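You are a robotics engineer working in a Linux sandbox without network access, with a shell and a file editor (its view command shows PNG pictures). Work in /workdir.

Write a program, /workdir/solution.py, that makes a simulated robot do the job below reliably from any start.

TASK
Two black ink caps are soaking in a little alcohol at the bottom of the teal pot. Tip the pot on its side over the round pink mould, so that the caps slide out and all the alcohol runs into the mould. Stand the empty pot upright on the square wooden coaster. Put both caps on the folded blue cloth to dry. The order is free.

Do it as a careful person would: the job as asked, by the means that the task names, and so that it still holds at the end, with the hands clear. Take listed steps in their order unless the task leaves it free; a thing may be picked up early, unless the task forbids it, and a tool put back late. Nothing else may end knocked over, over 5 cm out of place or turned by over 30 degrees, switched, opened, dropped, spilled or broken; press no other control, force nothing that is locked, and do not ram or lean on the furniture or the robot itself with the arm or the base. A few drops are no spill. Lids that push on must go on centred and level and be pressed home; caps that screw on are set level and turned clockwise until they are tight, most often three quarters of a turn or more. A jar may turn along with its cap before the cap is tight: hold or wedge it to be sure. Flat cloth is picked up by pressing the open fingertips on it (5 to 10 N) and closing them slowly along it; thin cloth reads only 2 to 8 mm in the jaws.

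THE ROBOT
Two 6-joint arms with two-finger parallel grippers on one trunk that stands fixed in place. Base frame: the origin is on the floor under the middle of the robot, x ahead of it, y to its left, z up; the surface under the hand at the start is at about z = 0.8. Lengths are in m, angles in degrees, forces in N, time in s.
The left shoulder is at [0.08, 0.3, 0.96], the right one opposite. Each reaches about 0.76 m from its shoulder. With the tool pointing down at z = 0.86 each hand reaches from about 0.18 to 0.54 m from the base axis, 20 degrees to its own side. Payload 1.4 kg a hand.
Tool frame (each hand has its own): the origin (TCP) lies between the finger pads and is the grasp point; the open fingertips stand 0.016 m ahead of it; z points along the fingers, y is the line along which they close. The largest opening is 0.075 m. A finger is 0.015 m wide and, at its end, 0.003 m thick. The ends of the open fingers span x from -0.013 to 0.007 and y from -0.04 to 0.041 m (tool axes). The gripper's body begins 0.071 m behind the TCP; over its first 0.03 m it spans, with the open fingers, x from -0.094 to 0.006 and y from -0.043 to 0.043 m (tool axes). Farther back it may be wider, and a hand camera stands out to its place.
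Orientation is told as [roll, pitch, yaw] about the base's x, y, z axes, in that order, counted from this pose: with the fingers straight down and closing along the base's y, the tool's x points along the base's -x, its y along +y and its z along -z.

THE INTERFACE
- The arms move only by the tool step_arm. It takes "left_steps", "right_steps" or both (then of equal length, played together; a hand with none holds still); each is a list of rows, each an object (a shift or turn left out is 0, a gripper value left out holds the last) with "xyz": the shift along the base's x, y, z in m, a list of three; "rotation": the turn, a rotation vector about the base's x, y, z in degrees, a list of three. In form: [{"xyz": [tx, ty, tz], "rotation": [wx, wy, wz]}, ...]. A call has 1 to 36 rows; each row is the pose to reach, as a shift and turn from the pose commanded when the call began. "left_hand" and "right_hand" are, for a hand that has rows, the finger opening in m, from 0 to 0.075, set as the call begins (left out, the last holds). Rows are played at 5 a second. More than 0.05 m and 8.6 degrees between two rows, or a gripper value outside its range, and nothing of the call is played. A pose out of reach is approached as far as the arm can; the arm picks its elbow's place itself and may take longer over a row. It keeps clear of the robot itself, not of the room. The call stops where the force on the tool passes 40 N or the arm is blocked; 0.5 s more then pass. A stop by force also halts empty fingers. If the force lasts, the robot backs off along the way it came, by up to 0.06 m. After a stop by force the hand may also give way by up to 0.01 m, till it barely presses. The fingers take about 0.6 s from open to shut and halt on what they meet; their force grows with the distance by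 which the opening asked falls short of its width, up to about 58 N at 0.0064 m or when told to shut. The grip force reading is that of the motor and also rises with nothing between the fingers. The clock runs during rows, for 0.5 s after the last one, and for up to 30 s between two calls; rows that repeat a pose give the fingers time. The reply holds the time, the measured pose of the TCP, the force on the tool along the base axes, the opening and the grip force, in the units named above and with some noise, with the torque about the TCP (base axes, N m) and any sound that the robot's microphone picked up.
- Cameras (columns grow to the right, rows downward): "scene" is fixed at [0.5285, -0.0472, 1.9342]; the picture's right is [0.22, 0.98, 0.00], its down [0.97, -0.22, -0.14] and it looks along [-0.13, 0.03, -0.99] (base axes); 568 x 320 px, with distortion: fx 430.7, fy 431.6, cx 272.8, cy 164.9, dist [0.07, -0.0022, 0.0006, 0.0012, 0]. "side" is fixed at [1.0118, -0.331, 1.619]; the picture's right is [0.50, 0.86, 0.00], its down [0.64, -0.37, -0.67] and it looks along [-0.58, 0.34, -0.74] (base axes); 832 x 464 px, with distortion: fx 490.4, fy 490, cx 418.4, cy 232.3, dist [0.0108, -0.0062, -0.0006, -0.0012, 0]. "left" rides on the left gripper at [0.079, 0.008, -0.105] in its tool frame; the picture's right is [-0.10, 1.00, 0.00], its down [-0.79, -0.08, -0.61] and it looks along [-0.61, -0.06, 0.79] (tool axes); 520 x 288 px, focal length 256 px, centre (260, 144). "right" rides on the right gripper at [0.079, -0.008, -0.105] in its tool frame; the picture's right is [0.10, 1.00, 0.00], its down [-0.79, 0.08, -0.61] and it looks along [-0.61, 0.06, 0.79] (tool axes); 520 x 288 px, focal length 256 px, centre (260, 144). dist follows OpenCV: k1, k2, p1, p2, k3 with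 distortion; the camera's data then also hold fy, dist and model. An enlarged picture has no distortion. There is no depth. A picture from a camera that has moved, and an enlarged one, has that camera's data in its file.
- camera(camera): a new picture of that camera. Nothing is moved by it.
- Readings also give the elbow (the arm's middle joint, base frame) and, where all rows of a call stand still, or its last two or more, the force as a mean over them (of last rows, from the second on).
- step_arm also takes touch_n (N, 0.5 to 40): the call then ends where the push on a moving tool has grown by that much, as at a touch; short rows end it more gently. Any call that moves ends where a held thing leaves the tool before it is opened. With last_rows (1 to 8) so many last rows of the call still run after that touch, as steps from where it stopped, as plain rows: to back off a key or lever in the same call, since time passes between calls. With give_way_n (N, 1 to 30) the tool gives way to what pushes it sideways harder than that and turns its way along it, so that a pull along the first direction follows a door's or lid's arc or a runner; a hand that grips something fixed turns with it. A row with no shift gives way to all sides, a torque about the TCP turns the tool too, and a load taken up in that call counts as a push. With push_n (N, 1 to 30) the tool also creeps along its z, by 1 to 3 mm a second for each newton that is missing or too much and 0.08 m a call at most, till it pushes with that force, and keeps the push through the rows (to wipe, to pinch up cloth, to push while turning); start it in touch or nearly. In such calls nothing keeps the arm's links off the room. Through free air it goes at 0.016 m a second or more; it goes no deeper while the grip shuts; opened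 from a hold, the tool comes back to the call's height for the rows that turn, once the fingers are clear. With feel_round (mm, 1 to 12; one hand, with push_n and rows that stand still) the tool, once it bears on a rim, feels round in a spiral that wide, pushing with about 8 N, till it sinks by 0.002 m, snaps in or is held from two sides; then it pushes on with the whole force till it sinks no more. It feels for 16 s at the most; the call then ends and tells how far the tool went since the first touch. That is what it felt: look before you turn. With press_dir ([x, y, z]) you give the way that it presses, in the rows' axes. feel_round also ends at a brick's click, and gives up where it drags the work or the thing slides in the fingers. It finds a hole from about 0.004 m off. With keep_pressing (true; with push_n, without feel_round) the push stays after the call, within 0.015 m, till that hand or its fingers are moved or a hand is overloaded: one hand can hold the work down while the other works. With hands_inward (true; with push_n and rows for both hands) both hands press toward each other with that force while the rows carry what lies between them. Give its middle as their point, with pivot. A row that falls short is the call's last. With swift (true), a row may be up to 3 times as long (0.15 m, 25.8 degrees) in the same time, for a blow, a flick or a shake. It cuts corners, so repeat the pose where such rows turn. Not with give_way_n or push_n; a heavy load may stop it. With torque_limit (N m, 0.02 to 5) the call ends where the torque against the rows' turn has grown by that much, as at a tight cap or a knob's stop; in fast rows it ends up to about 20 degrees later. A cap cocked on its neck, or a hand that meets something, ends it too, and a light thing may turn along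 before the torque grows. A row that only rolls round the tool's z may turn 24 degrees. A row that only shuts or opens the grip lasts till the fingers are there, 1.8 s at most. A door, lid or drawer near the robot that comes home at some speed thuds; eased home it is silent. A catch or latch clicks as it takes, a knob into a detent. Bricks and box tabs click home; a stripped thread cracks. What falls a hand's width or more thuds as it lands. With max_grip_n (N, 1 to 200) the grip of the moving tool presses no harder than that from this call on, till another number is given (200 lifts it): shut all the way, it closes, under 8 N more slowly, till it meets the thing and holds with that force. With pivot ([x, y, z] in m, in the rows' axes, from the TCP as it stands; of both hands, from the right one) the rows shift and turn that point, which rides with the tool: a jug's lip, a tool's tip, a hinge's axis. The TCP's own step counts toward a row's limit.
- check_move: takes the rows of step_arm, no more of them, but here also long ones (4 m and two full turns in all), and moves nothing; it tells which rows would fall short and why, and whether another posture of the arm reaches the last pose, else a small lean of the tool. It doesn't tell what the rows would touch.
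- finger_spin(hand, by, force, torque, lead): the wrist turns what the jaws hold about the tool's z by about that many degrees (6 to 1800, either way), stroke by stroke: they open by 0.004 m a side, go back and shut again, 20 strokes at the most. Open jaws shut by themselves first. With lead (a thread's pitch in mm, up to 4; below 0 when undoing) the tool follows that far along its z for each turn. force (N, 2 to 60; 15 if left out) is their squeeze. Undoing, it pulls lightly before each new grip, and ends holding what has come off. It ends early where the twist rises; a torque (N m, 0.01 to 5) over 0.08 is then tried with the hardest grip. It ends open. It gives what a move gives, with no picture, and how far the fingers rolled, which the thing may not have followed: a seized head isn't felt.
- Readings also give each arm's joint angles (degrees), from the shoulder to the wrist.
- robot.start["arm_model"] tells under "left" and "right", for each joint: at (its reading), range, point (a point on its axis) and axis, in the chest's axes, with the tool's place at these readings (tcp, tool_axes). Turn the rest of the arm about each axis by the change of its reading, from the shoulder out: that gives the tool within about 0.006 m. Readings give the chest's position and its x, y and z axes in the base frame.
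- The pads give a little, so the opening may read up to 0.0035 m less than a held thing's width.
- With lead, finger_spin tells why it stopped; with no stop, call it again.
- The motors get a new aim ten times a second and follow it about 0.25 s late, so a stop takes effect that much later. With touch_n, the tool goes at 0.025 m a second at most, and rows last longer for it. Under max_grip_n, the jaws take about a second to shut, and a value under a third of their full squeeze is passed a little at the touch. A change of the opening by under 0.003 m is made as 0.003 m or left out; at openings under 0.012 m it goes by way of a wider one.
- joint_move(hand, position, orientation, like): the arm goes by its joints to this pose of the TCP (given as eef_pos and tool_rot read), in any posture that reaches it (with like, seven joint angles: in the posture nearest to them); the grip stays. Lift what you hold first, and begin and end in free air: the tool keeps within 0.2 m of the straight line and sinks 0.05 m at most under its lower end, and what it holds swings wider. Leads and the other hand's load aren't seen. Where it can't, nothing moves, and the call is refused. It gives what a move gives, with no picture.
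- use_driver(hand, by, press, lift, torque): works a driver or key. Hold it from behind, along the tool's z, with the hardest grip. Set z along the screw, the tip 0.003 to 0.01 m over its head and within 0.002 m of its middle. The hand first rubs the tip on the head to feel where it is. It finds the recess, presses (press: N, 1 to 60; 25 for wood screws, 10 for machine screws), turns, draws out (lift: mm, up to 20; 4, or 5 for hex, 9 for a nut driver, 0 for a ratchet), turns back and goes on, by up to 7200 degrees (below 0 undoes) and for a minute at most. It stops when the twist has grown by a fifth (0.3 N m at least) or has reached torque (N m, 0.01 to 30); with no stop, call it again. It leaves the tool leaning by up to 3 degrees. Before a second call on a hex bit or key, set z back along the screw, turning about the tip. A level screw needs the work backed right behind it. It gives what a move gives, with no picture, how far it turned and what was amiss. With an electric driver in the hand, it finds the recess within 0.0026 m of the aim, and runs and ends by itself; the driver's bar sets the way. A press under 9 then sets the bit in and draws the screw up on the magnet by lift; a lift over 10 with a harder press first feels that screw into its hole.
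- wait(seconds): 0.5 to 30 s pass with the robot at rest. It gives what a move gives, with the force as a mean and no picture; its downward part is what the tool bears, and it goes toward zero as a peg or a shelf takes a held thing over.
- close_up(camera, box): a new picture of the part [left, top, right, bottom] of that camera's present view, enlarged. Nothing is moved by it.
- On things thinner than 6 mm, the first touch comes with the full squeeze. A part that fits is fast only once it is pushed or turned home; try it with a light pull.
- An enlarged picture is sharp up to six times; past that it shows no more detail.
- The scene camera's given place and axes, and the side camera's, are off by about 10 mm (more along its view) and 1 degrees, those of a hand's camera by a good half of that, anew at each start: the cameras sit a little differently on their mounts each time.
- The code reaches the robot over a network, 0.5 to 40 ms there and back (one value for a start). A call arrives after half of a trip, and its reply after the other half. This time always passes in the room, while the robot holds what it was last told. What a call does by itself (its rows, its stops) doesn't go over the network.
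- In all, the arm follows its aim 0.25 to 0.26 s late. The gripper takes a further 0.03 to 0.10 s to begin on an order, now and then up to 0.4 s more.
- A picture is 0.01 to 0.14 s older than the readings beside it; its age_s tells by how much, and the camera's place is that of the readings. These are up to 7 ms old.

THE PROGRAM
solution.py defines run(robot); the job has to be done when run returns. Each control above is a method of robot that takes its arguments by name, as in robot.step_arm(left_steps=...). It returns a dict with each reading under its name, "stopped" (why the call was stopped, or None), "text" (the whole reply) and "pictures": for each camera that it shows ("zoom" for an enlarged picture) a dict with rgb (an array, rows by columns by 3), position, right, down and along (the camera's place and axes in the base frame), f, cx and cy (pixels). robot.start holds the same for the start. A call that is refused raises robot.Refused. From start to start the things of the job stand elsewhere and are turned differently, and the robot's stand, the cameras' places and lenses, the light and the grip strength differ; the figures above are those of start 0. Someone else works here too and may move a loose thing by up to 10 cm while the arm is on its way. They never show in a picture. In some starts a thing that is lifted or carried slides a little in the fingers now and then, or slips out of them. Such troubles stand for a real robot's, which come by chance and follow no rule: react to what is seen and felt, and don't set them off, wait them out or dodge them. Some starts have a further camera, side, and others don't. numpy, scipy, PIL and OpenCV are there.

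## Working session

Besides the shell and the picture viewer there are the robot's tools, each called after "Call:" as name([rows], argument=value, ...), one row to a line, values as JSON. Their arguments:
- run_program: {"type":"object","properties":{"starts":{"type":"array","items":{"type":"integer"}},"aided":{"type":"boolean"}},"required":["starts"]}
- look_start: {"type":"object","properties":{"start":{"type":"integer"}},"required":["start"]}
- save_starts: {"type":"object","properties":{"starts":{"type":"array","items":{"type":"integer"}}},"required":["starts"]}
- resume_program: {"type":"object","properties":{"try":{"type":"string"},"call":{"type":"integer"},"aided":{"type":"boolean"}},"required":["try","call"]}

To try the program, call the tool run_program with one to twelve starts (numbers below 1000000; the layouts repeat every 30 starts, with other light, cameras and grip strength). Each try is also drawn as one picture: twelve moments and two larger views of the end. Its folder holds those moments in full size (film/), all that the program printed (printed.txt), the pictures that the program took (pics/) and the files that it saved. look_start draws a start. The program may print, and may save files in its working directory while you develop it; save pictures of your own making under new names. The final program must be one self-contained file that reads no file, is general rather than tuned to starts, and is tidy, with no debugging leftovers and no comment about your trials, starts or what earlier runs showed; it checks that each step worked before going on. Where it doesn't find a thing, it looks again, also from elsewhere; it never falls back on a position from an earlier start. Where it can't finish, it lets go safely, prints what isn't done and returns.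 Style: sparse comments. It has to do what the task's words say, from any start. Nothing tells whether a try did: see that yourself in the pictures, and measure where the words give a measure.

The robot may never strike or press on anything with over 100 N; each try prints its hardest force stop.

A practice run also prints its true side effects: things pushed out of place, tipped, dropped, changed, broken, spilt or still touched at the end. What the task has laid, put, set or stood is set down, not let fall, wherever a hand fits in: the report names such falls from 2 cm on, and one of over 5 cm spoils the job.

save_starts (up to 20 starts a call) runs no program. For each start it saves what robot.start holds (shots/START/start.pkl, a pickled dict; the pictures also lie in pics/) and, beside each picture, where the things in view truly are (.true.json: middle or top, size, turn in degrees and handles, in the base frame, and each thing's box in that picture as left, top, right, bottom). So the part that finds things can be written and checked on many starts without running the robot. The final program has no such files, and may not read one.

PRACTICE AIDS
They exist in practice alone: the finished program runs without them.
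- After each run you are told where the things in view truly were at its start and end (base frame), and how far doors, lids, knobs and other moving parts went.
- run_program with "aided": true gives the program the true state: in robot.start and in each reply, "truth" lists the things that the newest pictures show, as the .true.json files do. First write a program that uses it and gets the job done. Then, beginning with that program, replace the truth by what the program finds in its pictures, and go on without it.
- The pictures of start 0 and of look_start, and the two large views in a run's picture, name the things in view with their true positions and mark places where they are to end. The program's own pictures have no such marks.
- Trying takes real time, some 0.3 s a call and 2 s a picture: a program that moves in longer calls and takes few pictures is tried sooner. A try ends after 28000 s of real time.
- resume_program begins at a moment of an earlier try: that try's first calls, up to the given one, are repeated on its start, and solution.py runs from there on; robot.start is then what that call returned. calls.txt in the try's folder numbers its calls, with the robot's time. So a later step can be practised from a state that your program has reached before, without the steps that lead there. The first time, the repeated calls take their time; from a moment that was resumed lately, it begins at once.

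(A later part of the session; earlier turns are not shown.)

View /workdir/pics/a.png

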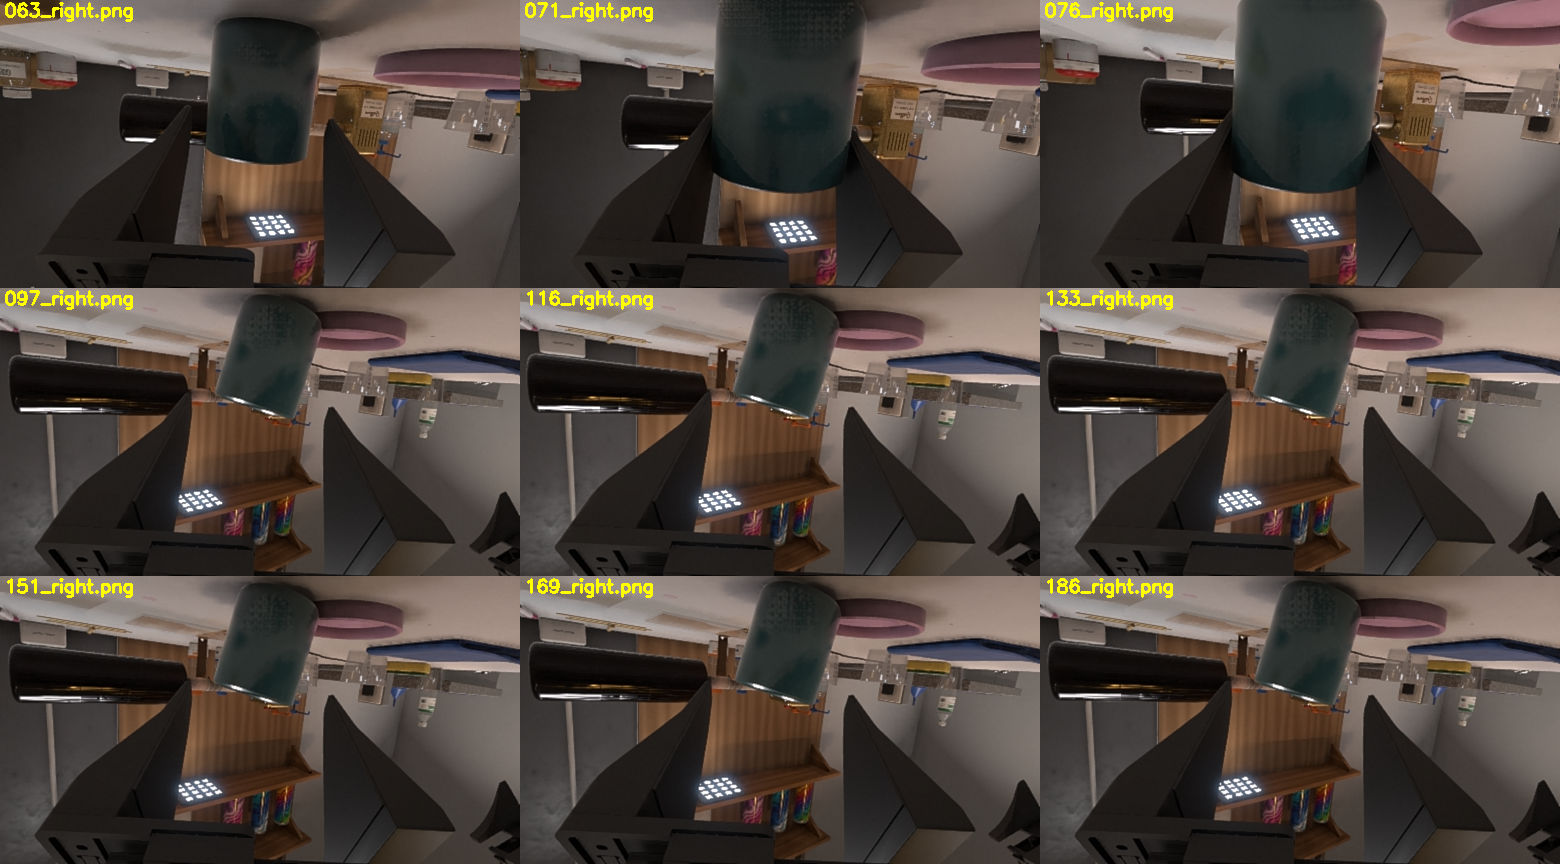

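```bash
cd /workdir; sed -n '/^Fit\b\|^Fit =/,$p' src/b_vision.py; grep -n "^def \|^class \|    def " src/b_vision.py | head -30
```

```text
Fit = namedtuple("Fit", "pose information cover")


class View:
    """A picture with its camera pose and colours taken relative to the table top."""

    def __init__(self, picture, camera):
        self.rgb, self.camera = picture["rgb"], camera
        self.lens = np.array([[picture["f"], 0, picture["cx"] - 0.5],
                              [0, picture.get("fy", picture["f"]), picture["cy"] - 0.5],
                              [0, 0, 1]])
        if "dist" in picture:
            self.rgb = cv2.undistort(self.rgb, self.lens, np.array(picture["dist"], float))
        self.size = np.array(self.rgb.shape[1::-1])
        soft = np.log(cv2.GaussianBlur(self.rgb.astype(np.float32), (0, 0), 1.0) + 4)
        tone = np.dstack([soft[..., 0] - soft[..., 1], soft[..., 2] - soft[..., 1], soft[..., 1]])
        table = self._table_tone(tone)
        white = np.exp(table[2] + [table[0], 0, table[1]]) - 4
        red, blue, light = np.moveaxis(tone - table, -1, 0)
        self.light = light
        r, g, b = np.moveaxis(cv2.GaussianBlur(self.rgb.astype(np.float32), (0, 0), 0.7) / white, -1, 0)
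        self.black = np.clip((0.5 - np.max([r, g, b], 0) - 1.5 * (r - g).clip(0) - 0.5 * (b - g).clip(0)) / 0.1, -1, 1)
        self.colour = {
            "teal": np.min([-red - 0.07, 0.04 - 0.5 * red - blue, blue + 0.12], 0),
            "pink": np.min([red - 0.11, blue - 0.03, 0.08 + 0.6 * red - blue], 0),
            "wood": np.min([red - 0.06, -blue - 0.15, light + 1.3], 0),
            "blue": np.min([-red - 0.18, blue - 0.25], 0),
            "bare": np.min([0.07 - abs(red), 0.1 - abs(blue), light + 0.4], 0),
        }

    def _table_tone(self, tone):
        rows, columns = np.mgrid[0:self.size[1]:4, 0:self.size[0]:4]
        spot = self.on_level(np.stack([columns, rows], -1), TABLE)
        t = tone[::4, ::4]
        grey = (abs(t[..., 0] - 0.05) < 0.17) & (abs(t[..., 1] + 0.04) < 0.14) & (t[..., 2] > 3.9)
        table = grey & (abs(spot[..., 0] - 0.5) < 0.2) & (abs(spot[..., 1]) < 0.55)
        t = t[table if table.sum() > 200 else grey]
        return np.median(t, 0) if len(t) else np.array([0.05, -0.04, 4.9])

    def project(self, points):
        q = (points - self.camera.p) @ self.camera.r @ self.lens.T
        return q[..., :2] / np.maximum(q[..., 2:], 1e-3)

    def rays(self, pixels):
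        q = np.concatenate([pixels, np.ones(pixels.shape[:-1] + (1,))], -1)
        return unit(q @ np.linalg.inv(self.lens).T @ self.camera.r.T)

    def on_level(self, pixels, z):
        d = self.rays(pixels)
        return self.camera.p + d * ((z - self.camera.p[2]) / np.minimum(d[..., 2:], -1e-3))

    def scale(self, point):
        """Pixels per metre at a point."""
        return self.lens[0, 0] / np.linalg.norm(point - self.camera.p)

    def framed(self, pixels, border=0):
        return ((pixels >= border) & (pixels <= self.size - 1 - border)).all(-1)

    def sample(self, image, pixels, outside=0.0):
        return map_coordinates(image.astype(np.float32), [pixels[..., 1], pixels[..., 0]],
                               order=1, cval=outside)

    def blobs(self, colour):
        mask = cv2.morphologyEx((self.colour[colour] > 0).astype(np.uint8), cv2.MORPH_OPEN, np.ones((3, 3)))
        _, _, stats, middles = cv2.connectedComponentsWithStats(mask)
        return [(middles[i], stats[i, 4]) for i in 1 + np.argsort(-stats[1:, 4])[:8]]


def silhouette(view, body, pose, count=140):
    """Body points spread along its outline, with their pixels and outward normals."""
    pixels = view.project(apply(pose, body.points))
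    hull = cv2.convexHull(pixels.astype(np.float32), returnPoints=False)[:, 0]
    a, b = hull, np.roll(hull, -1)
    step = pixels[b] - pixels[a]
    length = np.maximum(np.linalg.norm(step, axis=1), 1e-9)
    ends = np.cumsum(length)
    along = (np.arange(count) + 0.5) * ends[-1] / count
    i = np.searchsorted(ends, along)
    share = ((along - ends[i]) / length[i] + 1)[:, None]
    points = body.points[a[i]] * (1 - share) + body.points[b[i]] * share
    return points, view.project(apply(pose, points)), unit(step[i, ::-1] * [1, -1])


def best_overlap(view, body, pose, shifts):
    """The shift at which the body's outline best covers its colour, and the share covered."""
    middle = UP * body.height / 2
    rim = silhouette(view, body, pose, 28)[0] - middle
    inner = apply(pose, middle + np.vstack([0.88 * rim, 0.55 * rim[::2], 0.2 * rim[::7]]))
    outer = apply(pose, middle + 1.2 * rim)
    inner, outer = (view.project(p + shifts[:, None]) for p in (inner, outer))
    mask = view.colour[body.colour] > 0
    cover = view.sample(mask, inner).mean(1)
    score = cover - 0.7 * view.sample(mask, outer).mean(1) - view.sample(view.colour["bare"] > 0, inner).mean(1)
    best = np.flatnonzero(score > score.max() - 0.01)
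    best = best[np.linalg.norm(shifts[best] - shifts[best].mean(0), axis=1).argmin()]
    return shifted(pose, shifts[best]), cover[best], score[best]


def find_edges(view, colour, pixels, normals, reach):
    """Distance along each normal to the body's edge, and whether there is one."""
    steps = np.arange(-reach - 8, reach + 4.1, 0.5)
    across = normals[:, None, None, ::-1] * [1, -1] * np.array([-1.0, 0, 1])[:, None]
    at = pixels[:, None, None] + steps[:, None, None] * normals[:, None, None] + across
    rgb = np.stack([view.sample(view.rgb[..., k], at).mean(-1) for k in range(3)], -1)
    tint = view.sample(view.colour[colour], at).mean(-1)
    k = np.arange(16, len(steps) - 8)
    inside = np.max([tint[:, k - j] for j in range(4, 17 if colour == "teal" else 7)], 0)
    slope = np.linalg.norm(rgb[:, k + 2] - rgb[:, k - 2], axis=-1)
    weight = slope * np.clip(inside - tint[:, k + 4], 0, 0.15) * (inside > 0) * (tint[:, k + 6] < 0)
    j = np.clip((weight * np.exp(-(steps[k] / reach) ** 2)).argmax(1), 1, len(k) - 2)
    n = np.arange(len(j))
    before, peak, after = slope[n, j - 1], slope[n, j], slope[n, j + 1]
    offset = steps[k[j]] + 0.5 * np.clip((before - after) / np.minimum(2 * (before - 2 * peak + after), -1e-9), -1, 1)
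    edge = pixels + offset[:, None] * normals
    hidden = view.sample(view.light, edge + 3 * normals) < -1.1
    return offset, (weight[n, j] > 0) & (peak > 4) & view.framed(edge, 4) & ~hidden


def fit_outline(view, body, pose, spread, frame=np.eye(3)):
    """Fit the outline to the picture's edges; spread is the prior in mm and degrees along frame."""
    middle = UP * body.height / 2
    axes = np.kron(np.eye(2), frame)
    prior = axes @ np.diag(1.0 / np.square(spread)) @ axes.T
    total = np.zeros(6)
    pixel = view.scale(pose.p) * 0.001
    for reach in np.maximum(np.array([7, 5, 3.5, 2.5, 2, 2]) * min(pixel, 1.3), 2).round():
        points, pixels, normals = silhouette(view, body, pose)
        offset, found = find_edges(view, body.colour, pixels, normals, reach)
        world, arms = apply(pose, points), (points - middle) @ pose.r.T
        nudges = [1e-3 * e for e in np.eye(3)] + [np.cross(np.radians(e), arms) for e in np.eye(3)]
        jacobian = np.stack([((view.project(world + 0.1 * d) - pixels) * normals).sum(1) * 10 for d in nudges], 1)
        x = np.zeros(6)
        for width in np.linspace(reach, reach / 4, 6):
            weight = found / (1 + ((offset - jacobian @ x) / width) ** 2) ** 2
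            information = 1.5 * (jacobian.T * weight) @ jacobian
            x = np.linalg.solve(information + prior, 1.5 * (jacobian.T * weight) @ offset - prior @ total)
        total += x
        r = turn(x[3:]) @ pose.r
        pose = Pose(pose.p + x[:3] / 1000 + (pose.r - r) @ middle, r)
    return Fit(pose, information, float(np.mean(found & (abs(offset - jacobian @ x) < 0.9))))


def middle_of(name, pose):
    return pose.p + pose.r[:, 2] * BODIES[name].height / 2


def find_body(view, name, expected=None, level=0.0, unsure=1.0):
    """The best fit of an upright body near where it is expected, else in the work area; or None."""
    def possible(point):
        if expected is not None:
            return gap(point, expected) < 0.15
        return bool(np.all((point[:2] > WORK_AREA[0]) & (point[:2] < WORK_AREA[1])))

    body = BODIES[name]
    starts = [] if expected is None else [expected]
    for middle, area in view.blobs(body.colour):
        spot = view.on_level(middle, TABLE + level + body.height / 2)
        full = np.pi * (body.radius * view.scale(spot)) ** 2
        if possible(spot) and 0.08 < area / full < 3.5 and all(gap(spot, s) > 0.03 for s in starts):
            starts.append(spot)
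    x, y = grid(*[np.linspace(-0.06, 0.06, 31)] * 2)
    shifts = np.stack([x, y, 0 * x], 1)
    fits = []
    for start in starts[:4]:
        yaws = range(0, 90, 15) if name in SQUARE else [0]
        tries = [best_overlap(view, body, Pose(on_table(start, level), about("z", a)), shifts) for a in yaws]
        pose, cover, score = max(tries, key=lambda t: t[2])
        if cover > 0.15 and score > 0.1:
            tilt = 0.5 + 3 * unsure
            fit = fit_outline(view, body, pose, [30, 30, 2 + 12 * unsure, tilt, tilt, 30])
            if fit.cover > 0.3 and possible(fit.pose.p):
                fits.append((fit.cover + score, fit))
    return max(fits, key=lambda f: f[0])[1] if fits else None


def find_fingertips(brightness):
    """Pixels of the open fingertips in a hand camera's brightest-of-all picture, or None."""
    tips = []
    for left, right in ((60, 245), (275, 460)):
        part = cv2.resize(brightness[70:200, left:right].astype(np.float32), None, fx=4, fy=4,
                          interpolation=cv2.INTER_CUBIC)
        dark, light = np.percentile(part, 8), np.median(part[:160])
        count, labels, stats, _ = cv2.connectedComponentsWithStats((part < (dark + light) / 2).astype(np.uint8))
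        if count < 2:
            return None
        rows, columns = np.nonzero(labels == 1 + stats[1:, 4].argmax())
        column = columns[rows < rows.min() + 8].mean()
        tips.append([(column + 0.5) / 4 - 0.5 + left, rows.min() / 4 - 0.5 + 70])
    return np.array(tips)


def fit_held_pot(view, pot, tool):
    """The pot between the fingers may have slid along their faces and turned about their closing line."""
    body, frame = BODIES["pot"], tool.r
    x, z = grid(*[np.linspace(-0.012, 0.012, 7)] * 2)
    shifts = np.outer(x, frame[:, 0]) + np.outer(z, frame[:, 2])
    fits = [fit_outline(view, body, pot, [6, 1.5, 6, 1.5, 6, 1.5], frame)]
    if fits[0].cover < 0.45:
        for angle in (-24, -12, 0, 12, 24):
            r = turn(angle * frame[:, 1])
            start = best_overlap(view, body, Pose(tool.p + r @ (pot.p - tool.p), r @ pot.r), shifts)[0]
            fits.append(fit_outline(view, body, start, [6, 1.5, 6, 1.5, 8, 1.5], frame))
    return max(fits, key=lambda fit: fit.cover)
8:class View:
11:    def __init__(self, picture, camera):
35:    def _table_tone(self, tone):
44:    def project(self, points):
48:    def rays(self, pixels):
52:    def on_level(self, pixels, z):
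56:    def scale(self, point):
60:    def framed(self, pixels, border=0):
63:    def sample(self, image, pixels, outside=0.0):
67:    def blobs(self, colour):
73:def silhouette(view, body, pose, count=140):
88:def best_overlap(view, body, pose, shifts):
103:def find_edges(view, colour, pixels, normals, reach):
123:def fit_outline(view, body, pose, spread, frame=np.eye(3)):
147:def middle_of(name, pose):
151:def find_body(view, name, expected=None, level=0.0, unsure=1.0):
153:    def possible(point):
180:def find_fingertips(brightness):
196:def fit_held_pot(view, pot, tool):
```

```bash
cd /workdir && ls && wc -l src/*.py && cmp solution.py final_v22.py && echo same
```

```text
D.pkl
__pycache__
base.py
build.py
capviews.pkl
core.py
cs.py
dev_tail.py
dev_tail_base.py
exp1.py
exp_tail.py
final_v19.py
final_v20.py
final_v21.py
final_v22.py
gv.py
kin.py
lg.sh
log.txt
look_only.py
look_tcp.py
mk
mm.sh
mock.py
mock2.py
mont.py
pics
plan.py
rec.pkl
replay.py
runs
shots
solution.py
solution_dev.py
src
src_v11
src_v16
src_v19
src_v20
src_v21
src_v22
srch.py
start0
summ.py
t1.py
t10.py
t11.py
t12.py
t13.py
t14.py
t15.py
t16.py
t17.py
t18.py
t19.py
t2.py
t20.py
t21.py
t22.py
t23.py
t24.py
t25.py
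t26.py
t27.py
t28.py
t29.py
t3.py
t30.py
t31.py
t4.py
t5.py
t6.py
t7.py
t8.py
t9.py
tab.py
vis.py
  178 src/a_head.py
  207 src/b_vision.py
   92 src/b_vision2.py
  195 src/c_world.py
  140 src/d_arm.py
  185 src/e_pot.py
  202 src/f_caps.py
  239 src/g_job.py
 1438 total
same
```

```bash
cd /workdir && cat src/a_head.py src/b_vision.py
```

```text
"""Tip the teal pot out over the pink mould, stand it on the coaster, lay the caps on the cloth.

Lengths are in m and angles in degrees unless a comment says otherwise.
"""
from collections import namedtuple
from contextlib import suppress

import cv2
import numpy as np
from scipy.ndimage import map_coordinates
from scipy.spatial.transform import Rotation

TABLE = 0.8
UP = np.array([0.0, 0.0, 1.0])
WORK_AREA = np.array([[0.2, -0.5], [0.64, 0.52]])

POT_R, POT_H = 0.034, 0.075
MOULD_R, MOULD_INNER, MOULD_H, MOULD_FLOOR = 0.0522, 0.0485, 0.014, 0.004
COASTER_SIDE, COASTER_H = 0.1, 0.012
CLOTH_SIDE, CLOTH_H = 0.163, 0.02
CAP_R, CAP_SKIRT, NOZZLE_R, CAP_TIP_R, CAP_H = 0.0107, 0.014, 0.006, 0.0045, 0.034

Pose = namedtuple("Pose", "p r")
Body = namedtuple("Body", "colour radius height points")


class Setback(Exception):
    """A step went wrong and may be tried again."""


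# ---------------------------------------------------------------- geometry

def unit(v):
    return v / np.maximum(np.linalg.norm(v, axis=-1, keepdims=True), 1e-12)


def turn(vector):
    v = np.asarray(vector, float)
    return Rotation.from_rotvec(v.reshape(-1, 3), degrees=True).as_matrix().reshape(v.shape + (3,))


def turn_vector(matrix):
    return Rotation.from_matrix(matrix).as_rotvec(degrees=True)


def about(axis, angle):
    return turn(np.asarray(angle, float)[..., None] * np.eye(3)["xyz".index(axis)])


def apply(pose, points):
    return pose.p[..., None, :] + points @ np.swapaxes(pose.r, -1, -2)


def compose(a, b):
    return Pose(a.p + (a.r @ b.p[..., None])[..., 0], a.r @ b.r)


def inverse(a):
    return Pose(-a.r.T @ a.p, a.r.T)


def shifted(pose, by):
    return Pose(pose.p + by, pose.r)


def on_table(xy, height=0.0):
    return np.array([xy[0], xy[1], TABLE + height])


def gap(a, b):
    return float(np.hypot(a[0] - b[0], a[1] - b[1]))


def between(a, b, share):
    return Pose(a.p + share * (b.p - a.p), turn(share * turn_vector(b.r @ a.r.T)) @ a.r)


def apart(a, b):
    return float(np.linalg.norm(a.p - b.p)), float(np.linalg.norm(turn_vector(a.r @ b.r.T)))


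def pick(poses, i):
    return Pose(poses.p[i], poses.r[i])


def penalty(value, wanted, softness):
    return np.exp(np.clip((wanted - value) / softness, -30, 30))


def grid(*axes):
    return [g.ravel() for g in np.meshgrid(*axes, indexing="ij")]


def prism(radius, low, high, sides=48):
    a = (np.arange(sides) + 0.5) * 2 * np.pi / sides
    return np.array([[radius * np.cos(t), radius * np.sin(t), z] for z in (low, high) for t in a])


BODIES = {
    "mould": Body("pink", MOULD_R, MOULD_H, prism(MOULD_R, 0, MOULD_H)),
    "pot": Body("teal", POT_R, POT_H, prism(POT_R, 0, POT_H)),
    "coaster": Body("wood", COASTER_SIDE / 2, COASTER_H,
                    prism(COASTER_SIDE / np.sqrt(2), 0, COASTER_H, 4)),
    "cloth": Body("blue", CLOTH_SIDE / 2, CLOTH_H, prism(CLOTH_SIDE / np.sqrt(2), 0, CLOTH_H, 4)),
}
SQUARE = ("coaster", "cloth")


# ---------------------------------------------------------------- arm model

DOWN = np.diag([-1.0, 1.0, -1.0])
UPPER_ARM, FOREARM, ELBOW_BEND, WRIST_LINK = 0.264, 0.2522, 13.8, 0.074
WRIST = np.array([-0.044, 0.0, -0.1663])
JOINT_LOW = np.array([-148, -88, 22, -88, -88, -118.0])
JOINT_HIGH = np.array([148, 118, 175, 88, 88, 118.0])
OPEN, TIP_AHEAD = 0.075, 0.016
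LENS = np.array([0.079, 0.0, -0.105])
GAZE = np.array([-0.397, 0.0, 0.918])
FINGERTIPS = np.array([[0.006, -0.0396, TIP_AHEAD], [0.006, 0.0396, TIP_AHEAD]])
SIDES = {"left": 1, "right": -1}


def shoulder(side):
    return np.array([0.06, 0.3 * side, 0.96])


def forward(joints, side):
    q = np.radians(joints)
    upper, pitch = q[..., 1], q[..., 1:4].sum(-1)
    fore = upper + q[..., 2] - np.radians(ELBOW_BEND)
    r = (about("z", joints[..., 0]) @ about("y", np.degrees(pitch))
         @ about("x", -joints[..., 4]) @ about("z", joints[..., 5]))
    out = 0.02 + UPPER_ARM * np.sin(upper) + FOREARM * np.sin(fore) + WRIST_LINK * np.sin(pitch)
    rise = UPPER_ARM * np.cos(upper) + FOREARM * np.cos(fore) + WRIST_LINK * np.cos(pitch)
    wrist = np.stack([out * np.cos(q[..., 0]), out * np.sin(q[..., 0]), rise], -1)
    return Pose(shoulder(side) + wrist - r @ WRIST, r)


def joints_for(pose, side):
    """Elbow-up solution; out of reach shows as an elbow angle under its range."""
    w = pose.p + pose.r @ WRIST - shoulder(side)
    pan = np.arctan2(w[..., 1], w[..., 0])
    radial = np.stack([np.cos(pan), np.sin(pan), 0 * pan], -1)
    x, z = pose.r[..., 0], pose.r[..., 2]
    swing = np.arcsin(np.clip((z * np.cross(UP, radial)).sum(-1), -1, 1))
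    pitch = np.arctan2((z * radial).sum(-1), z[..., 2]) % (2 * np.pi)
    out = np.hypot(w[..., 0], w[..., 1]) - 0.02 - WRIST_LINK * np.sin(pitch)
    rise = w[..., 2] - WRIST_LINK * np.cos(pitch)
    c = (out ** 2 + rise ** 2 - UPPER_ARM ** 2 - FOREARM ** 2) / (2 * UPPER_ARM * FOREARM)
    bend = np.arccos(np.clip(c, -1, 1))
    upper = np.arctan2(out, rise) - np.arctan2(FOREARM * np.sin(bend), UPPER_ARM + FOREARM * np.cos(bend))
    elbow = bend + np.radians(ELBOW_BEND) - 5 * np.maximum(c - 1, 0)
    x0 = radial * np.cos(pitch)[..., None] - UP * np.sin(pitch)[..., None]
    roll = np.arctan2((x * np.cross(z, x0)).sum(-1), (x * x0).sum(-1))
    return np.degrees(np.stack([pan, upper, elbow, pitch - upper - elbow, swing, roll], -1))


def slack(joints):
    return np.minimum(joints - JOINT_LOW, JOINT_HIGH - joints).min(-1)


def hand_outline(width=OPEN):
    """Outermost points of fingers, body, wrist and camera in the tool frame."""
    half = width / 2
    one_side = [(0.007, half + 0.003, TIP_AHEAD), (-0.009, half + 0.003, TIP_AHEAD),
                (-0.05, half + 0.015, -0.035), (0.007, half + 0.022, -0.06),
                (-0.095, half + 0.022, -0.05), (-0.095, 0.043, -0.1), (0.006, 0.043, -0.1),
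                (0.096, 0.018, -0.107), (0.079, 0.018, -0.123), (0.079, 0.018, -0.09)]
    points = np.array(one_side)
    return np.vstack([points, points * [1, -1, 1], prism(0.05, -0.21, -0.15, 8) + WRIST * [1, 0, 0]])


HAND = hand_outline()
HAND_BODY = HAND[HAND[:, 2] < -0.03]


def lowest(pose, points=HAND):
    return pose.p[..., 2] + (pose.r[..., 2, :] @ points.T).min(-1) - TABLE


# ---------------------------------------------------------------- vision

Fit = namedtuple("Fit", "pose information cover")


class View:
    """A picture with its camera pose and colours taken relative to the table top."""

    def __init__(self, picture, camera):
        self.rgb, self.camera = picture["rgb"], camera
        self.lens = np.array([[picture["f"], 0, picture["cx"] - 0.5],
                              [0, picture.get("fy", picture["f"]), picture["cy"] - 0.5],
                              [0, 0, 1]])
        if "dist" in picture:
            self.rgb = cv2.undistort(self.rgb, self.lens, np.array(picture["dist"], float))
        self.size = np.array(self.rgb.shape[1::-1])
        soft = np.log(cv2.GaussianBlur(self.rgb.astype(np.float32), (0, 0), 1.0) + 4)
        tone = np.dstack([soft[..., 0] - soft[..., 1], soft[..., 2] - soft[..., 1], soft[..., 1]])
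        table = self._table_tone(tone)
        white = np.exp(table[2] + [table[0], 0, table[1]]) - 4
        red, blue, light = np.moveaxis(tone - table, -1, 0)
        self.light = light
        r, g, b = np.moveaxis(cv2.GaussianBlur(self.rgb.astype(np.float32), (0, 0), 0.7) / white, -1, 0)
        self.black = np.clip((0.5 - np.max([r, g, b], 0) - 1.5 * (r - g).clip(0) - 0.5 * (b - g).clip(0)) / 0.1, -1, 1)
        self.colour = {
            "teal": np.min([-red - 0.07, 0.04 - 0.5 * red - blue, blue + 0.12], 0),
            "pink": np.min([red - 0.11, blue - 0.03, 0.08 + 0.6 * red - blue], 0),
            "wood": np.min([red - 0.06, -blue - 0.15, light + 1.3], 0),
            "blue": np.min([-red - 0.18, blue - 0.25], 0),
            "bare": np.min([0.07 - abs(red), 0.1 - abs(blue), light + 0.4], 0),
        }

    def _table_tone(self, tone):
        rows, columns = np.mgrid[0:self.size[1]:4, 0:self.size[0]:4]
        spot = self.on_level(np.stack([columns, rows], -1), TABLE)
        t = tone[::4, ::4]
        grey = (abs(t[..., 0] - 0.05) < 0.17) & (abs(t[..., 1] + 0.04) < 0.14) & (t[..., 2] > 3.9)
        table = grey & (abs(spot[..., 0] - 0.5) < 0.2) & (abs(spot[..., 1]) < 0.55)
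        t = t[table if table.sum() > 200 else grey]
        return np.median(t, 0) if len(t) else np.array([0.05, -0.04, 4.9])

    def project(self, points):
        q = (points - self.camera.p) @ self.camera.r @ self.lens.T
        return q[..., :2] / np.maximum(q[..., 2:], 1e-3)

    def rays(self, pixels):
        q = np.concatenate([pixels, np.ones(pixels.shape[:-1] + (1,))], -1)
        return unit(q @ np.linalg.inv(self.lens).T @ self.camera.r.T)

    def on_level(self, pixels, z):
        d = self.rays(pixels)
        return self.camera.p + d * ((z - self.camera.p[2]) / np.minimum(d[..., 2:], -1e-3))

    def scale(self, point):
        """Pixels per metre at a point."""
        return self.lens[0, 0] / np.linalg.norm(point - self.camera.p)

    def framed(self, pixels, border=0):
        return ((pixels >= border) & (pixels <= self.size - 1 - border)).all(-1)

    def sample(self, image, pixels, outside=0.0):
        return map_coordinates(image.astype(np.float32), [pixels[..., 1], pixels[..., 0]],
                               order=1, cval=outside)

    def blobs(self, colour):
        mask = cv2.morphologyEx((self.colour[colour] > 0).astype(np.uint8), cv2.MORPH_OPEN, np.ones((3, 3)))
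        _, _, stats, middles = cv2.connectedComponentsWithStats(mask)
        return [(middles[i], stats[i, 4]) for i in 1 + np.argsort(-stats[1:, 4])[:8]]


def silhouette(view, body, pose, count=140):
    """Body points spread along its outline, with their pixels and outward normals."""
    pixels = view.project(apply(pose, body.points))
    hull = cv2.convexHull(pixels.astype(np.float32), returnPoints=False)[:, 0]
    a, b = hull, np.roll(hull, -1)
    step = pixels[b] - pixels[a]
    length = np.maximum(np.linalg.norm(step, axis=1), 1e-9)
    ends = np.cumsum(length)
    along = (np.arange(count) + 0.5) * ends[-1] / count
    i = np.searchsorted(ends, along)
    share = ((along - ends[i]) / length[i] + 1)[:, None]
    points = body.points[a[i]] * (1 - share) + body.points[b[i]] * share
    return points, view.project(apply(pose, points)), unit(step[i, ::-1] * [1, -1])


def best_overlap(view, body, pose, shifts):
    """The shift at which the body's outline best covers its colour, and the share covered."""
    middle = UP * body.height / 2
    rim = silhouette(view, body, pose, 28)[0] - middle
    inner = apply(pose, middle + np.vstack([0.88 * rim, 0.55 * rim[::2], 0.2 * rim[::7]]))
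    outer = apply(pose, middle + 1.2 * rim)
    inner, outer = (view.project(p + shifts[:, None]) for p in (inner, outer))
    mask = view.colour[body.colour] > 0
    cover = view.sample(mask, inner).mean(1)
    score = cover - 0.7 * view.sample(mask, outer).mean(1) - view.sample(view.colour["bare"] > 0, inner).mean(1)
    best = np.flatnonzero(score > score.max() - 0.01)
    best = best[np.linalg.norm(shifts[best] - shifts[best].mean(0), axis=1).argmin()]
    return shifted(pose, shifts[best]), cover[best], score[best]


def find_edges(view, colour, pixels, normals, reach):
    """Distance along each normal to the body's edge, and whether there is one."""
    steps = np.arange(-reach - 8, reach + 4.1, 0.5)
    across = normals[:, None, None, ::-1] * [1, -1] * np.array([-1.0, 0, 1])[:, None]
    at = pixels[:, None, None] + steps[:, None, None] * normals[:, None, None] + across
    rgb = np.stack([view.sample(view.rgb[..., k], at).mean(-1) for k in range(3)], -1)
    tint = view.sample(view.colour[colour], at).mean(-1)
    k = np.arange(16, len(steps) - 8)
    inside = np.max([tint[:, k - j] for j in range(4, 17 if colour == "teal" else 7)], 0)
    slope = np.linalg.norm(rgb[:, k + 2] - rgb[:, k - 2], axis=-1)
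    weight = slope * np.clip(inside - tint[:, k + 4], 0, 0.15) * (inside > 0) * (tint[:, k + 6] < 0)
    j = np.clip((weight * np.exp(-(steps[k] / reach) ** 2)).argmax(1), 1, len(k) - 2)
    n = np.arange(len(j))
    before, peak, after = slope[n, j - 1], slope[n, j], slope[n, j + 1]
    offset = steps[k[j]] + 0.5 * np.clip((before - after) / np.minimum(2 * (before - 2 * peak + after), -1e-9), -1, 1)
    edge = pixels + offset[:, None] * normals
    hidden = view.sample(view.light, edge + 3 * normals) < -1.1
    return offset, (weight[n, j] > 0) & (peak > 4) & view.framed(edge, 4) & ~hidden


def fit_outline(view, body, pose, spread, frame=np.eye(3)):
    """Fit the outline to the picture's edges; spread is the prior in mm and degrees along frame."""
    middle = UP * body.height / 2
    axes = np.kron(np.eye(2), frame)
    prior = axes @ np.diag(1.0 / np.square(spread)) @ axes.T
    total = np.zeros(6)
    pixel = view.scale(pose.p) * 0.001
    for reach in np.maximum(np.array([7, 5, 3.5, 2.5, 2, 2]) * min(pixel, 1.3), 2).round():
        points, pixels, normals = silhouette(view, body, pose)
        offset, found = find_edges(view, body.colour, pixels, normals, reach)
        world, arms = apply(pose, points), (points - middle) @ pose.r.T
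        nudges = [1e-3 * e for e in np.eye(3)] + [np.cross(np.radians(e), arms) for e in np.eye(3)]
        jacobian = np.stack([((view.project(world + 0.1 * d) - pixels) * normals).sum(1) * 10 for d in nudges], 1)
        x = np.zeros(6)
        for width in np.linspace(reach, reach / 4, 6):
            weight = found / (1 + ((offset - jacobian @ x) / width) ** 2) ** 2
            information = 1.5 * (jacobian.T * weight) @ jacobian
            x = np.linalg.solve(information + prior, 1.5 * (jacobian.T * weight) @ offset - prior @ total)
        total += x
        r = turn(x[3:]) @ pose.r
        pose = Pose(pose.p + x[:3] / 1000 + (pose.r - r) @ middle, r)
    return Fit(pose, information, float(np.mean(found & (abs(offset - jacobian @ x) < 0.9))))


def middle_of(name, pose):
    return pose.p + pose.r[:, 2] * BODIES[name].height / 2


def find_body(view, name, expected=None, level=0.0, unsure=1.0):
    """The best fit of an upright body near where it is expected, else in the work area; or None."""
    def possible(point):
        if expected is not None:
            return gap(point, expected) < 0.15
        return bool(np.all((point[:2] > WORK_AREA[0]) & (point[:2] < WORK_AREA[1])))

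    body = BODIES[name]
    starts = [] if expected is None else [expected]
    for middle, area in view.blobs(body.colour):
        spot = view.on_level(middle, TABLE + level + body.height / 2)
        full = np.pi * (body.radius * view.scale(spot)) ** 2
        if possible(spot) and 0.08 < area / full < 3.5 and all(gap(spot, s) > 0.03 for s in starts):
            starts.append(spot)
    x, y = grid(*[np.linspace(-0.06, 0.06, 31)] * 2)
    shifts = np.stack([x, y, 0 * x], 1)
    fits = []
    for start in starts[:4]:
        yaws = range(0, 90, 15) if name in SQUARE else [0]
        tries = [best_overlap(view, body, Pose(on_table(start, level), about("z", a)), shifts) for a in yaws]
        pose, cover, score = max(tries, key=lambda t: t[2])
        if cover > 0.15 and score > 0.1:
            tilt = 0.5 + 3 * unsure
            fit = fit_outline(view, body, pose, [30, 30, 2 + 12 * unsure, tilt, tilt, 30])
            if fit.cover > 0.3 and possible(fit.pose.p):
                fits.append((fit.cover + score, fit))
    return max(fits, key=lambda f: f[0])[1] if fits else None


def find_fingertips(brightness):
    """Pixels of the open fingertips in a hand camera's brightest-of-all picture, or None."""
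    tips = []
    for left, right in ((60, 245), (275, 460)):
        part = cv2.resize(brightness[70:200, left:right].astype(np.float32), None, fx=4, fy=4,
                          interpolation=cv2.INTER_CUBIC)
        dark, light = np.percentile(part, 8), np.median(part[:160])
        count, labels, stats, _ = cv2.connectedComponentsWithStats((part < (dark + light) / 2).astype(np.uint8))
        if count < 2:
            return None
        rows, columns = np.nonzero(labels == 1 + stats[1:, 4].argmax())
        column = columns[rows < rows.min() + 8].mean()
        tips.append([(column + 0.5) / 4 - 0.5 + left, rows.min() / 4 - 0.5 + 70])
    return np.array(tips)


def fit_held_pot(view, pot, tool):
    """The pot between the fingers may have slid along their faces and turned about their closing line."""
    body, frame = BODIES["pot"], tool.r
    x, z = grid(*[np.linspace(-0.012, 0.012, 7)] * 2)
    shifts = np.outer(x, frame[:, 0]) + np.outer(z, frame[:, 2])
    fits = [fit_outline(view, body, pot, [6, 1.5, 6, 1.5, 6, 1.5], frame)]
    if fits[0].cover < 0.45:
        for angle in (-24, -12, 0, 12, 24):
            r = turn(angle * frame[:, 1])
            start = best_overlap(view, body, Pose(tool.p + r @ (pot.p - tool.p), r @ pot.r), shifts)[0]
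            fits.append(fit_outline(view, body, start, [6, 1.5, 6, 1.5, 8, 1.5], frame))
    return max(fits, key=lambda fit: fit.cover)
```

```bash
cd /workdir && cat src/b_vision2.py src/c_world.py
```

```text
# A cap is (x, y, z, yaw, tilt): the place of its middle and the way its nozzle points.
CAP_PARTS = [prism(CAP_R, 0, CAP_SKIRT, 14) - UP * CAP_H / 2,
             np.vstack([prism(NOZZLE_R, CAP_SKIRT, CAP_SKIRT, 5), prism(CAP_TIP_R, CAP_H, CAP_H, 8)]) - UP * CAP_H / 2]
CAP_RESTS = ([(0.0096, yaw, 105.0) for yaw in range(0, 360, 20)] + [(CAP_H / 2, 0, 0.0)]
             + [(0.02, yaw, 28.0) for yaw in range(0, 360, 60)])
CAP_STEPS = np.diag([0.002, 0.002, 0.002, 8, 8])[[0, 1, 3, 2, 4]]


def cap_pose(cap):
    return Pose(cap[..., :3], about("z", cap[..., 3]) @ about("y", cap[..., 4]))


class CapFinder:
    """Explains the black patches around a place by up to two caps, in all the views at once."""

    def __init__(self, views, middle, radius):
        self.views, self.middle, self.radius = views, middle, radius
        self.boxes, gains = [], []
        for view in views:
            pixels = view.project(middle + prism(radius + 0.02, -0.01, 0.04, 12))
            low = np.clip(pixels.min(0), 0, view.size - 2).astype(int)
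            high = np.clip(pixels.max(0), low + 2, view.size).astype(int)
            self.boxes.append((low, high))
            gains.append(view.black[low[1]:high[1], low[0]:high[0]].ravel())
        self.gain = np.concatenate(gains).astype(np.float32)

    def mask(self, cap, grow=1.0):
        pose, masks = cap_pose(cap), []
        for view, (low, high) in zip(self.views, self.boxes):
            mask = np.zeros((high - low)[::-1], np.uint8)
            for part in CAP_PARTS:
                pixels = (view.project(apply(pose, grow * part)) - low) * 16
                cv2.fillConvexPoly(mask, cv2.convexHull(pixels.astype(np.int32)), 255, cv2.LINE_AA, 4)
            masks.append(mask.ravel())
        return (np.concatenate(masks) / np.float32(255)) ** 3

    def guesses(self, floor, wanted, count=300):
        x, y = grid(*[np.arange(-self.radius, self.radius + 0.001, 0.003)] * 2)
        spots = (self.middle + np.stack([x, y, 0 * x], 1))[np.hypot(x, y) < self.radius]
        spots[:, 2] = TABLE + floor(spots)
        black = np.max([view.sample(view.black, view.project(spots + UP * CAP_R)) for view in self.views], 0)
        spots = spots[wanted(spots) & (black > 0)]
        if not len(spots):
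            return []
        inner = np.vstack([part[::2] * 0.85 for part in CAP_PARTS] + [np.outer(np.linspace(-0.014, 0.014, 8), UP)])
        caps = np.vstack([np.column_stack([spots + UP * z, np.tile([yaw, tilt], (len(spots), 1))])
                          for z, yaw, tilt in CAP_RESTS])
        points = apply(cap_pose(caps), inner)
        score = np.mean([view.sample(view.black, view.project(points)).mean(1) for view in self.views], 0)
        best = np.argsort(-score)[:4 * count]
        best = best[score[best] > -0.1]
        crowd = np.tril(np.linalg.norm(caps[best, None, :2] - caps[best, :2], axis=-1) < 0.007).sum(1)
        return caps[best[np.argsort(crowd, kind="stable")[:count]]]

    def refine(self, cap, others, steps):
        """Pattern search for the best cover of the black that the others leave."""
        gain = self.gain * (1 - np.max([self.mask(other) for other in others] or [0], 0))
        rest, area = cap.copy(), self.mask(cap).sum()

        def value(c):
            return self.mask(c) @ gain - 0.02 * area * (abs(c[2] - rest[2]) / 0.004 + abs(c[4] - rest[4]) / 12)

        best = value(cap)
        for scale in (1, 1, 1, 0.5, 0.5, 0.5, 0.25, 0.25):
            for step in np.vstack([steps, -steps]) * scale:
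                while (trial := value(cap + step)) > best:
                    best, cap = trial, cap + step
        return cap

    def quality(self, cap, others):
        """Near 1 where the outline is black within and clear all round."""
        mask, free = self.mask(cap), 1 - np.max([self.mask(other, 1.2) for other in others] or [0], 0)
        ring = np.maximum(self.mask(cap, 1.6) - self.mask(cap, 1.2), 0) * free
        return mask @ self.gain / max(mask.sum(), 1) - ring @ self.gain.clip(0) / max(ring.sum(), 1)

    def find(self, floor, wanted):
        guesses = self.guesses(floor, wanted)
        if not len(guesses):
            return []
        masks = np.array([self.mask(cap) for cap in guesses])
        alone = masks @ self.gain
        together = alone[:, None] + alone - (masks * np.maximum(self.gain, 0)) @ masks.T
        together[np.linalg.norm(guesses[:, None, :3] - guesses[:, :3], axis=-1) < 0.012] = -np.inf
        pair = np.unravel_index(together.argmax(), together.shape)
        two = together[pair] > alone.max() + 0.15 * masks[alone.argmax()].sum()
        caps = list(guesses[list(pair) if two else [alone.argmax()]])
        for steps in (CAP_STEPS[:3], CAP_STEPS):
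            for i, cap in enumerate(caps):
                caps[i] = self.refine(cap, caps[:i] + caps[i + 1:], steps)
        return [cap for i, cap in enumerate(caps) if self.quality(cap, caps[:i] + caps[i + 1:]) > 0.5]


# ---------------------------------------------------------------- estimation

ARM_SPREAD = [1.0, 0.6, 0.6, 1.8, 1.8, 3.0, 4, 4, 4, 0.6, 0.6, 0.6]
FIXED_SPREAD = [11, 11, 16, 1.2, 1.2, 1.2]
UNKNOWN = 300.0
SURPRISE = 22
# Outline blur in pixels, error of the middle in mm, error of the tilt in degrees.
SIGHT_ERRORS = {"mould": (0.35, 0.5, 0.5), "pot": (0.6, 0.8, 1.5), "coaster": (0.6, 1.0, 1.5), "cloth": (4, 6, 8)}


def read_pose(reading, hand):
    r = Rotation.from_euler("xyz", reading[hand + "_tool_rot"], degrees=True).as_matrix()
    return Pose(np.array(reading[hand + "_eef_pos"], float), r @ DOWN)


class World:
    """Kalman estimate, in mm and degrees, of joint offsets, camera mounts and the things' places."""

    def __init__(self, robot):
        self.robot, self.reading = robot, robot.start
        self.fixed = [name for name in ("scene", "side") if name in robot.start["pictures"]]
        spreads = {**{hand: ARM_SPREAD for hand in SIDES}, **{name: FIXED_SPREAD for name in self.fixed},
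                   **{name: [UNKNOWN] * 2 for name in BODIES}}
        ends = np.cumsum([len(s) for s in spreads.values()])
        self.slot = {name: np.arange(end - len(s), end) for (name, s), end in zip(spreads.items(), ends)}
        self.state = np.zeros(ends[-1])
        self.cov = np.diag(np.square(np.concatenate(list(spreads.values()))))
        self.known, self.lifted = set(), set()
        self.noted = {name: {} for name in BODIES}
        self.axes, self.brightest, self.at_rest = {}, {}, True

    def call(self, control, **arguments):
        reply = getattr(self.robot, control)(**arguments)
        self.at_rest = control == "wait" or (self.at_rest and control == "camera")
        self.reading = {**self.reading, **reply}
        return reply

    def place(self, name):
        return self.state[self.slot[name]] / 1000

    def put(self, name, xy):
        self.state[self.slot[name]] = 1000 * np.asarray(xy)[:2]
        self.cov[self.slot[name], self.slot[name]] += 15 ** 2
        self.noted[name] = {}

    def level(self, name):
        on_coaster = {"pot", "coaster"} <= self.known and gap(self.place(name), self.place("coaster")) < 0.05
        return COASTER_H if name == "pot" and on_coaster else 0.0

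    def inset(self, name, points):
        """How far points lie inside a thing's outline, seen from above."""
        offset = points[..., :2] - self.place(name)
        reach = abs(offset @ self.axes[name]).max(-1) if name in SQUARE else np.linalg.norm(offset, axis=-1)
        return BODIES[name].radius - reach

    def floor(self, points):
        """Height over the table at which a cap comes to rest."""
        tops = {"mould": MOULD_FLOOR, "cloth": CLOTH_H, "coaster": COASTER_H}
        return np.max([top * (self.inset(name, points) > 0) for name, top in tops.items()], 0)

    def ground(self, points, caps_in_mould=False):
        """Height over the table of what stands under the points."""
        height = np.zeros(points.shape[:-1])
        for name in self.known - self.lifted:
            top = MOULD_FLOOR + CAP_H if name == "mould" and caps_in_mould else BODIES[name].height + self.level(name)
            height = np.maximum(height, top * np.clip(2 + self.inset(name, points) / 0.01, 0, 1))
        return height

    def headroom(self, pose, points, caps_in_mould=False):
        points = apply(pose, points)
        return (points[..., 2] - TABLE - self.ground(points, caps_in_mould)).min(-1)

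    def venture(self, pose, points):
        """From 0 to 1, how low the points hang over the far part of the table, where other things stand."""
        points = apply(pose, points)
        beyond = (points[..., 0] - np.median([self.place(name)[0] for name in BODIES]) - 0.07) / 0.03
        return (beyond.clip(0, 1) * ((TABLE + 0.1 - points[..., 2]) / 0.04).clip(0, 1)).max(-1)

    def corrected(self, hand, pose, sign=1, state=None):
        """A read pose turned into the true one, or back with sign -1."""
        offsets = (self.state if state is None else state)[self.slot[hand]][:6]
        joints = joints_for(pose, SIDES[hand])
        change = compose(forward(joints + sign * offsets, SIDES[hand]), inverse(forward(joints, SIDES[hand])))
        return compose(change, pose)

    def shoot(self, name):
        """A new picture, and its camera's pose as a function of the state."""
        if name in SIDES and not self.at_rest:
            self.call("wait", seconds=0.5)
        picture = self.call("camera", camera=name)["pictures"][name]
        told = Pose(np.array(picture["position"], float),
                    np.array([picture[axis] for axis in ("right", "down", "along")], float).T)
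        read = read_pose(self.reading, name) if name in SIDES else None

        def camera(state):
            error = state[self.slot[name]][-6:]
            pose = compose(told, Pose(error[:3] / 1000, turn(error[3:])))
            if read is None:
                return pose
            return compose(self.corrected(name, read, state=state), compose(inverse(read), pose))

        view = View(picture, camera(self.state))
        if read is not None and self.reading[name + "_gripper_width"] > OPEN - 0.002:
            brightest = self.brightest[name] = np.maximum(self.brightest.get(name, 0), view.rgb.max(-1))
            hand = (brightest < 0.55 * np.percentile(brightest, 60)).astype(np.uint8)
            view.black[cv2.dilate(hand, np.ones((5, 5))) > 0] = 0
        return view, camera

    def _innovation(self, residual, noise):
        value = residual(self.state)
        jacobian = np.stack([(residual(self.state + 0.01 * e) - value) * 100 for e in np.eye(len(self.state))], 1)
        return value, jacobian, noise

    def _surprise(self, value, jacobian, noise):
        return value @ np.linalg.solve(jacobian @ self.cov @ jacobian.T + noise, value)

    def _absorb(self, value, jacobian, noise):
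        gain = np.linalg.solve(jacobian @ self.cov @ jacobian.T + noise, jacobian @ self.cov).T
        keep = np.eye(len(self.state)) - gain @ jacobian
        self.state = self.state - gain @ value
        self.cov = keep @ self.cov @ keep.T + gain @ noise @ gain.T

    def _sighting(self, name, fit, view, camera, fixed):
        body = BODIES[name]
        relative = compose(inverse(view.camera), fit.pose)
        sight = middle_of(name, fit.pose) - view.camera.p
        height = TABLE + self.level(name) + body.height / 2
        blur, shift, tilt = SIGHT_ERRORS[name]
        if fixed:
            blur, shift, tilt = 2 * blur, shift + 2, tilt + 4
        depth = 1000 * sight * (0.003 + blur / (body.radius * view.scale(fit.pose.p)))
        noise = np.linalg.inv(fit.information + 1e-4 * np.eye(6))[:5, :5]
        noise += np.diag(np.square([shift + 2 * np.linalg.norm(sight)] * 3 + [tilt] * 2))
        noise[:3, :3] += np.outer(depth, depth)

        def residual(state):
            pose = compose(camera(state), relative)
            offset = 1000 * middle_of(name, pose) - [*state[self.slot[name]], 1000 * height]
            return np.r_[offset, np.degrees(np.cross(UP, pose.r[:, 2]))[:2]]

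        return residual, noise

    def _learn(self, name, fit, sighting, moved):
        """Take in a sighting; one that fits only elsewhere on the table means that the thing was moved."""
        innovation, before = self._innovation(*sighting), self.cov.copy()
        moved = moved or name not in self.known or self._surprise(*innovation) > SURPRISE
        if moved:
            self.cov[self.slot[name], self.slot[name]] += UNKNOWN ** 2
            if fit.cover < 0.5 or self._surprise(*innovation) > SURPRISE:
                self.cov = before
                return False
            self.noted[name] = {}
        self._absorb(*innovation)
        self.known.add(name)
        self.axes[name] = fit.pose.r[:2, :2]
        return True

    def look(self, camera_name, names=BODIES):
        """Take a picture and learn from it; gives the view and the fits of the things seen."""
        view, camera = self.shoot(camera_name)
        slot, fixed = self.slot[camera_name], camera_name in self.fixed
        if not fixed:
            self.cov[slot[:6], slot[:6]] += 0.04 ** 2
        unsure = 1.0 if fixed else min(1.0, np.sqrt(self.cov[slot, slot][-6:].sum()) / 8)
        fits = {name: find_body(view, name, self.place(name) if name in self.known else None, self.level(name), unsure)
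                for name in names if name not in self.lifted}
        sightings = {name: self._sighting(name, fit, view, camera, fixed) for name, fit in fits.items() if fit}
        seen = {}
        for name in sorted(sightings, key=lambda n: self._surprise(*self._innovation(*sightings[n]))):
            fit = fits[name]
            pixel, earlier = view.project(middle_of(name, fit.pose)), self.noted[name].get(camera_name)
            still = earlier is not None and gap(pixel, earlier) < 0.01 * view.scale(fit.pose.p)
            if still or self._learn(name, fit, sightings[name], moved=earlier is not None):
                seen[name] = fit
                if fixed:
                    self.noted[name].setdefault(camera_name, pixel)
        view.camera = camera(self.state)
        return view, seen

    def sight_fingertips(self, hand):
        """Tie a hand's camera to its open fingertips."""
        view, camera = self.shoot(hand)
        read, pixels = read_pose(self.reading, hand), find_fingertips(self.brightest[hand])
        if pixels is None:
            return

        def residual(state):
            view.camera = camera(state)
            return (view.project(apply(self.corrected(hand, read, state=state), FINGERTIPS)) - pixels).ravel()

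        innovation = self._innovation(residual, np.eye(4) + 1.5 * np.tile(np.eye(2), (2, 2)))
        if self._surprise(*innovation) < SURPRISE:
            self._absorb(*innovation)
```

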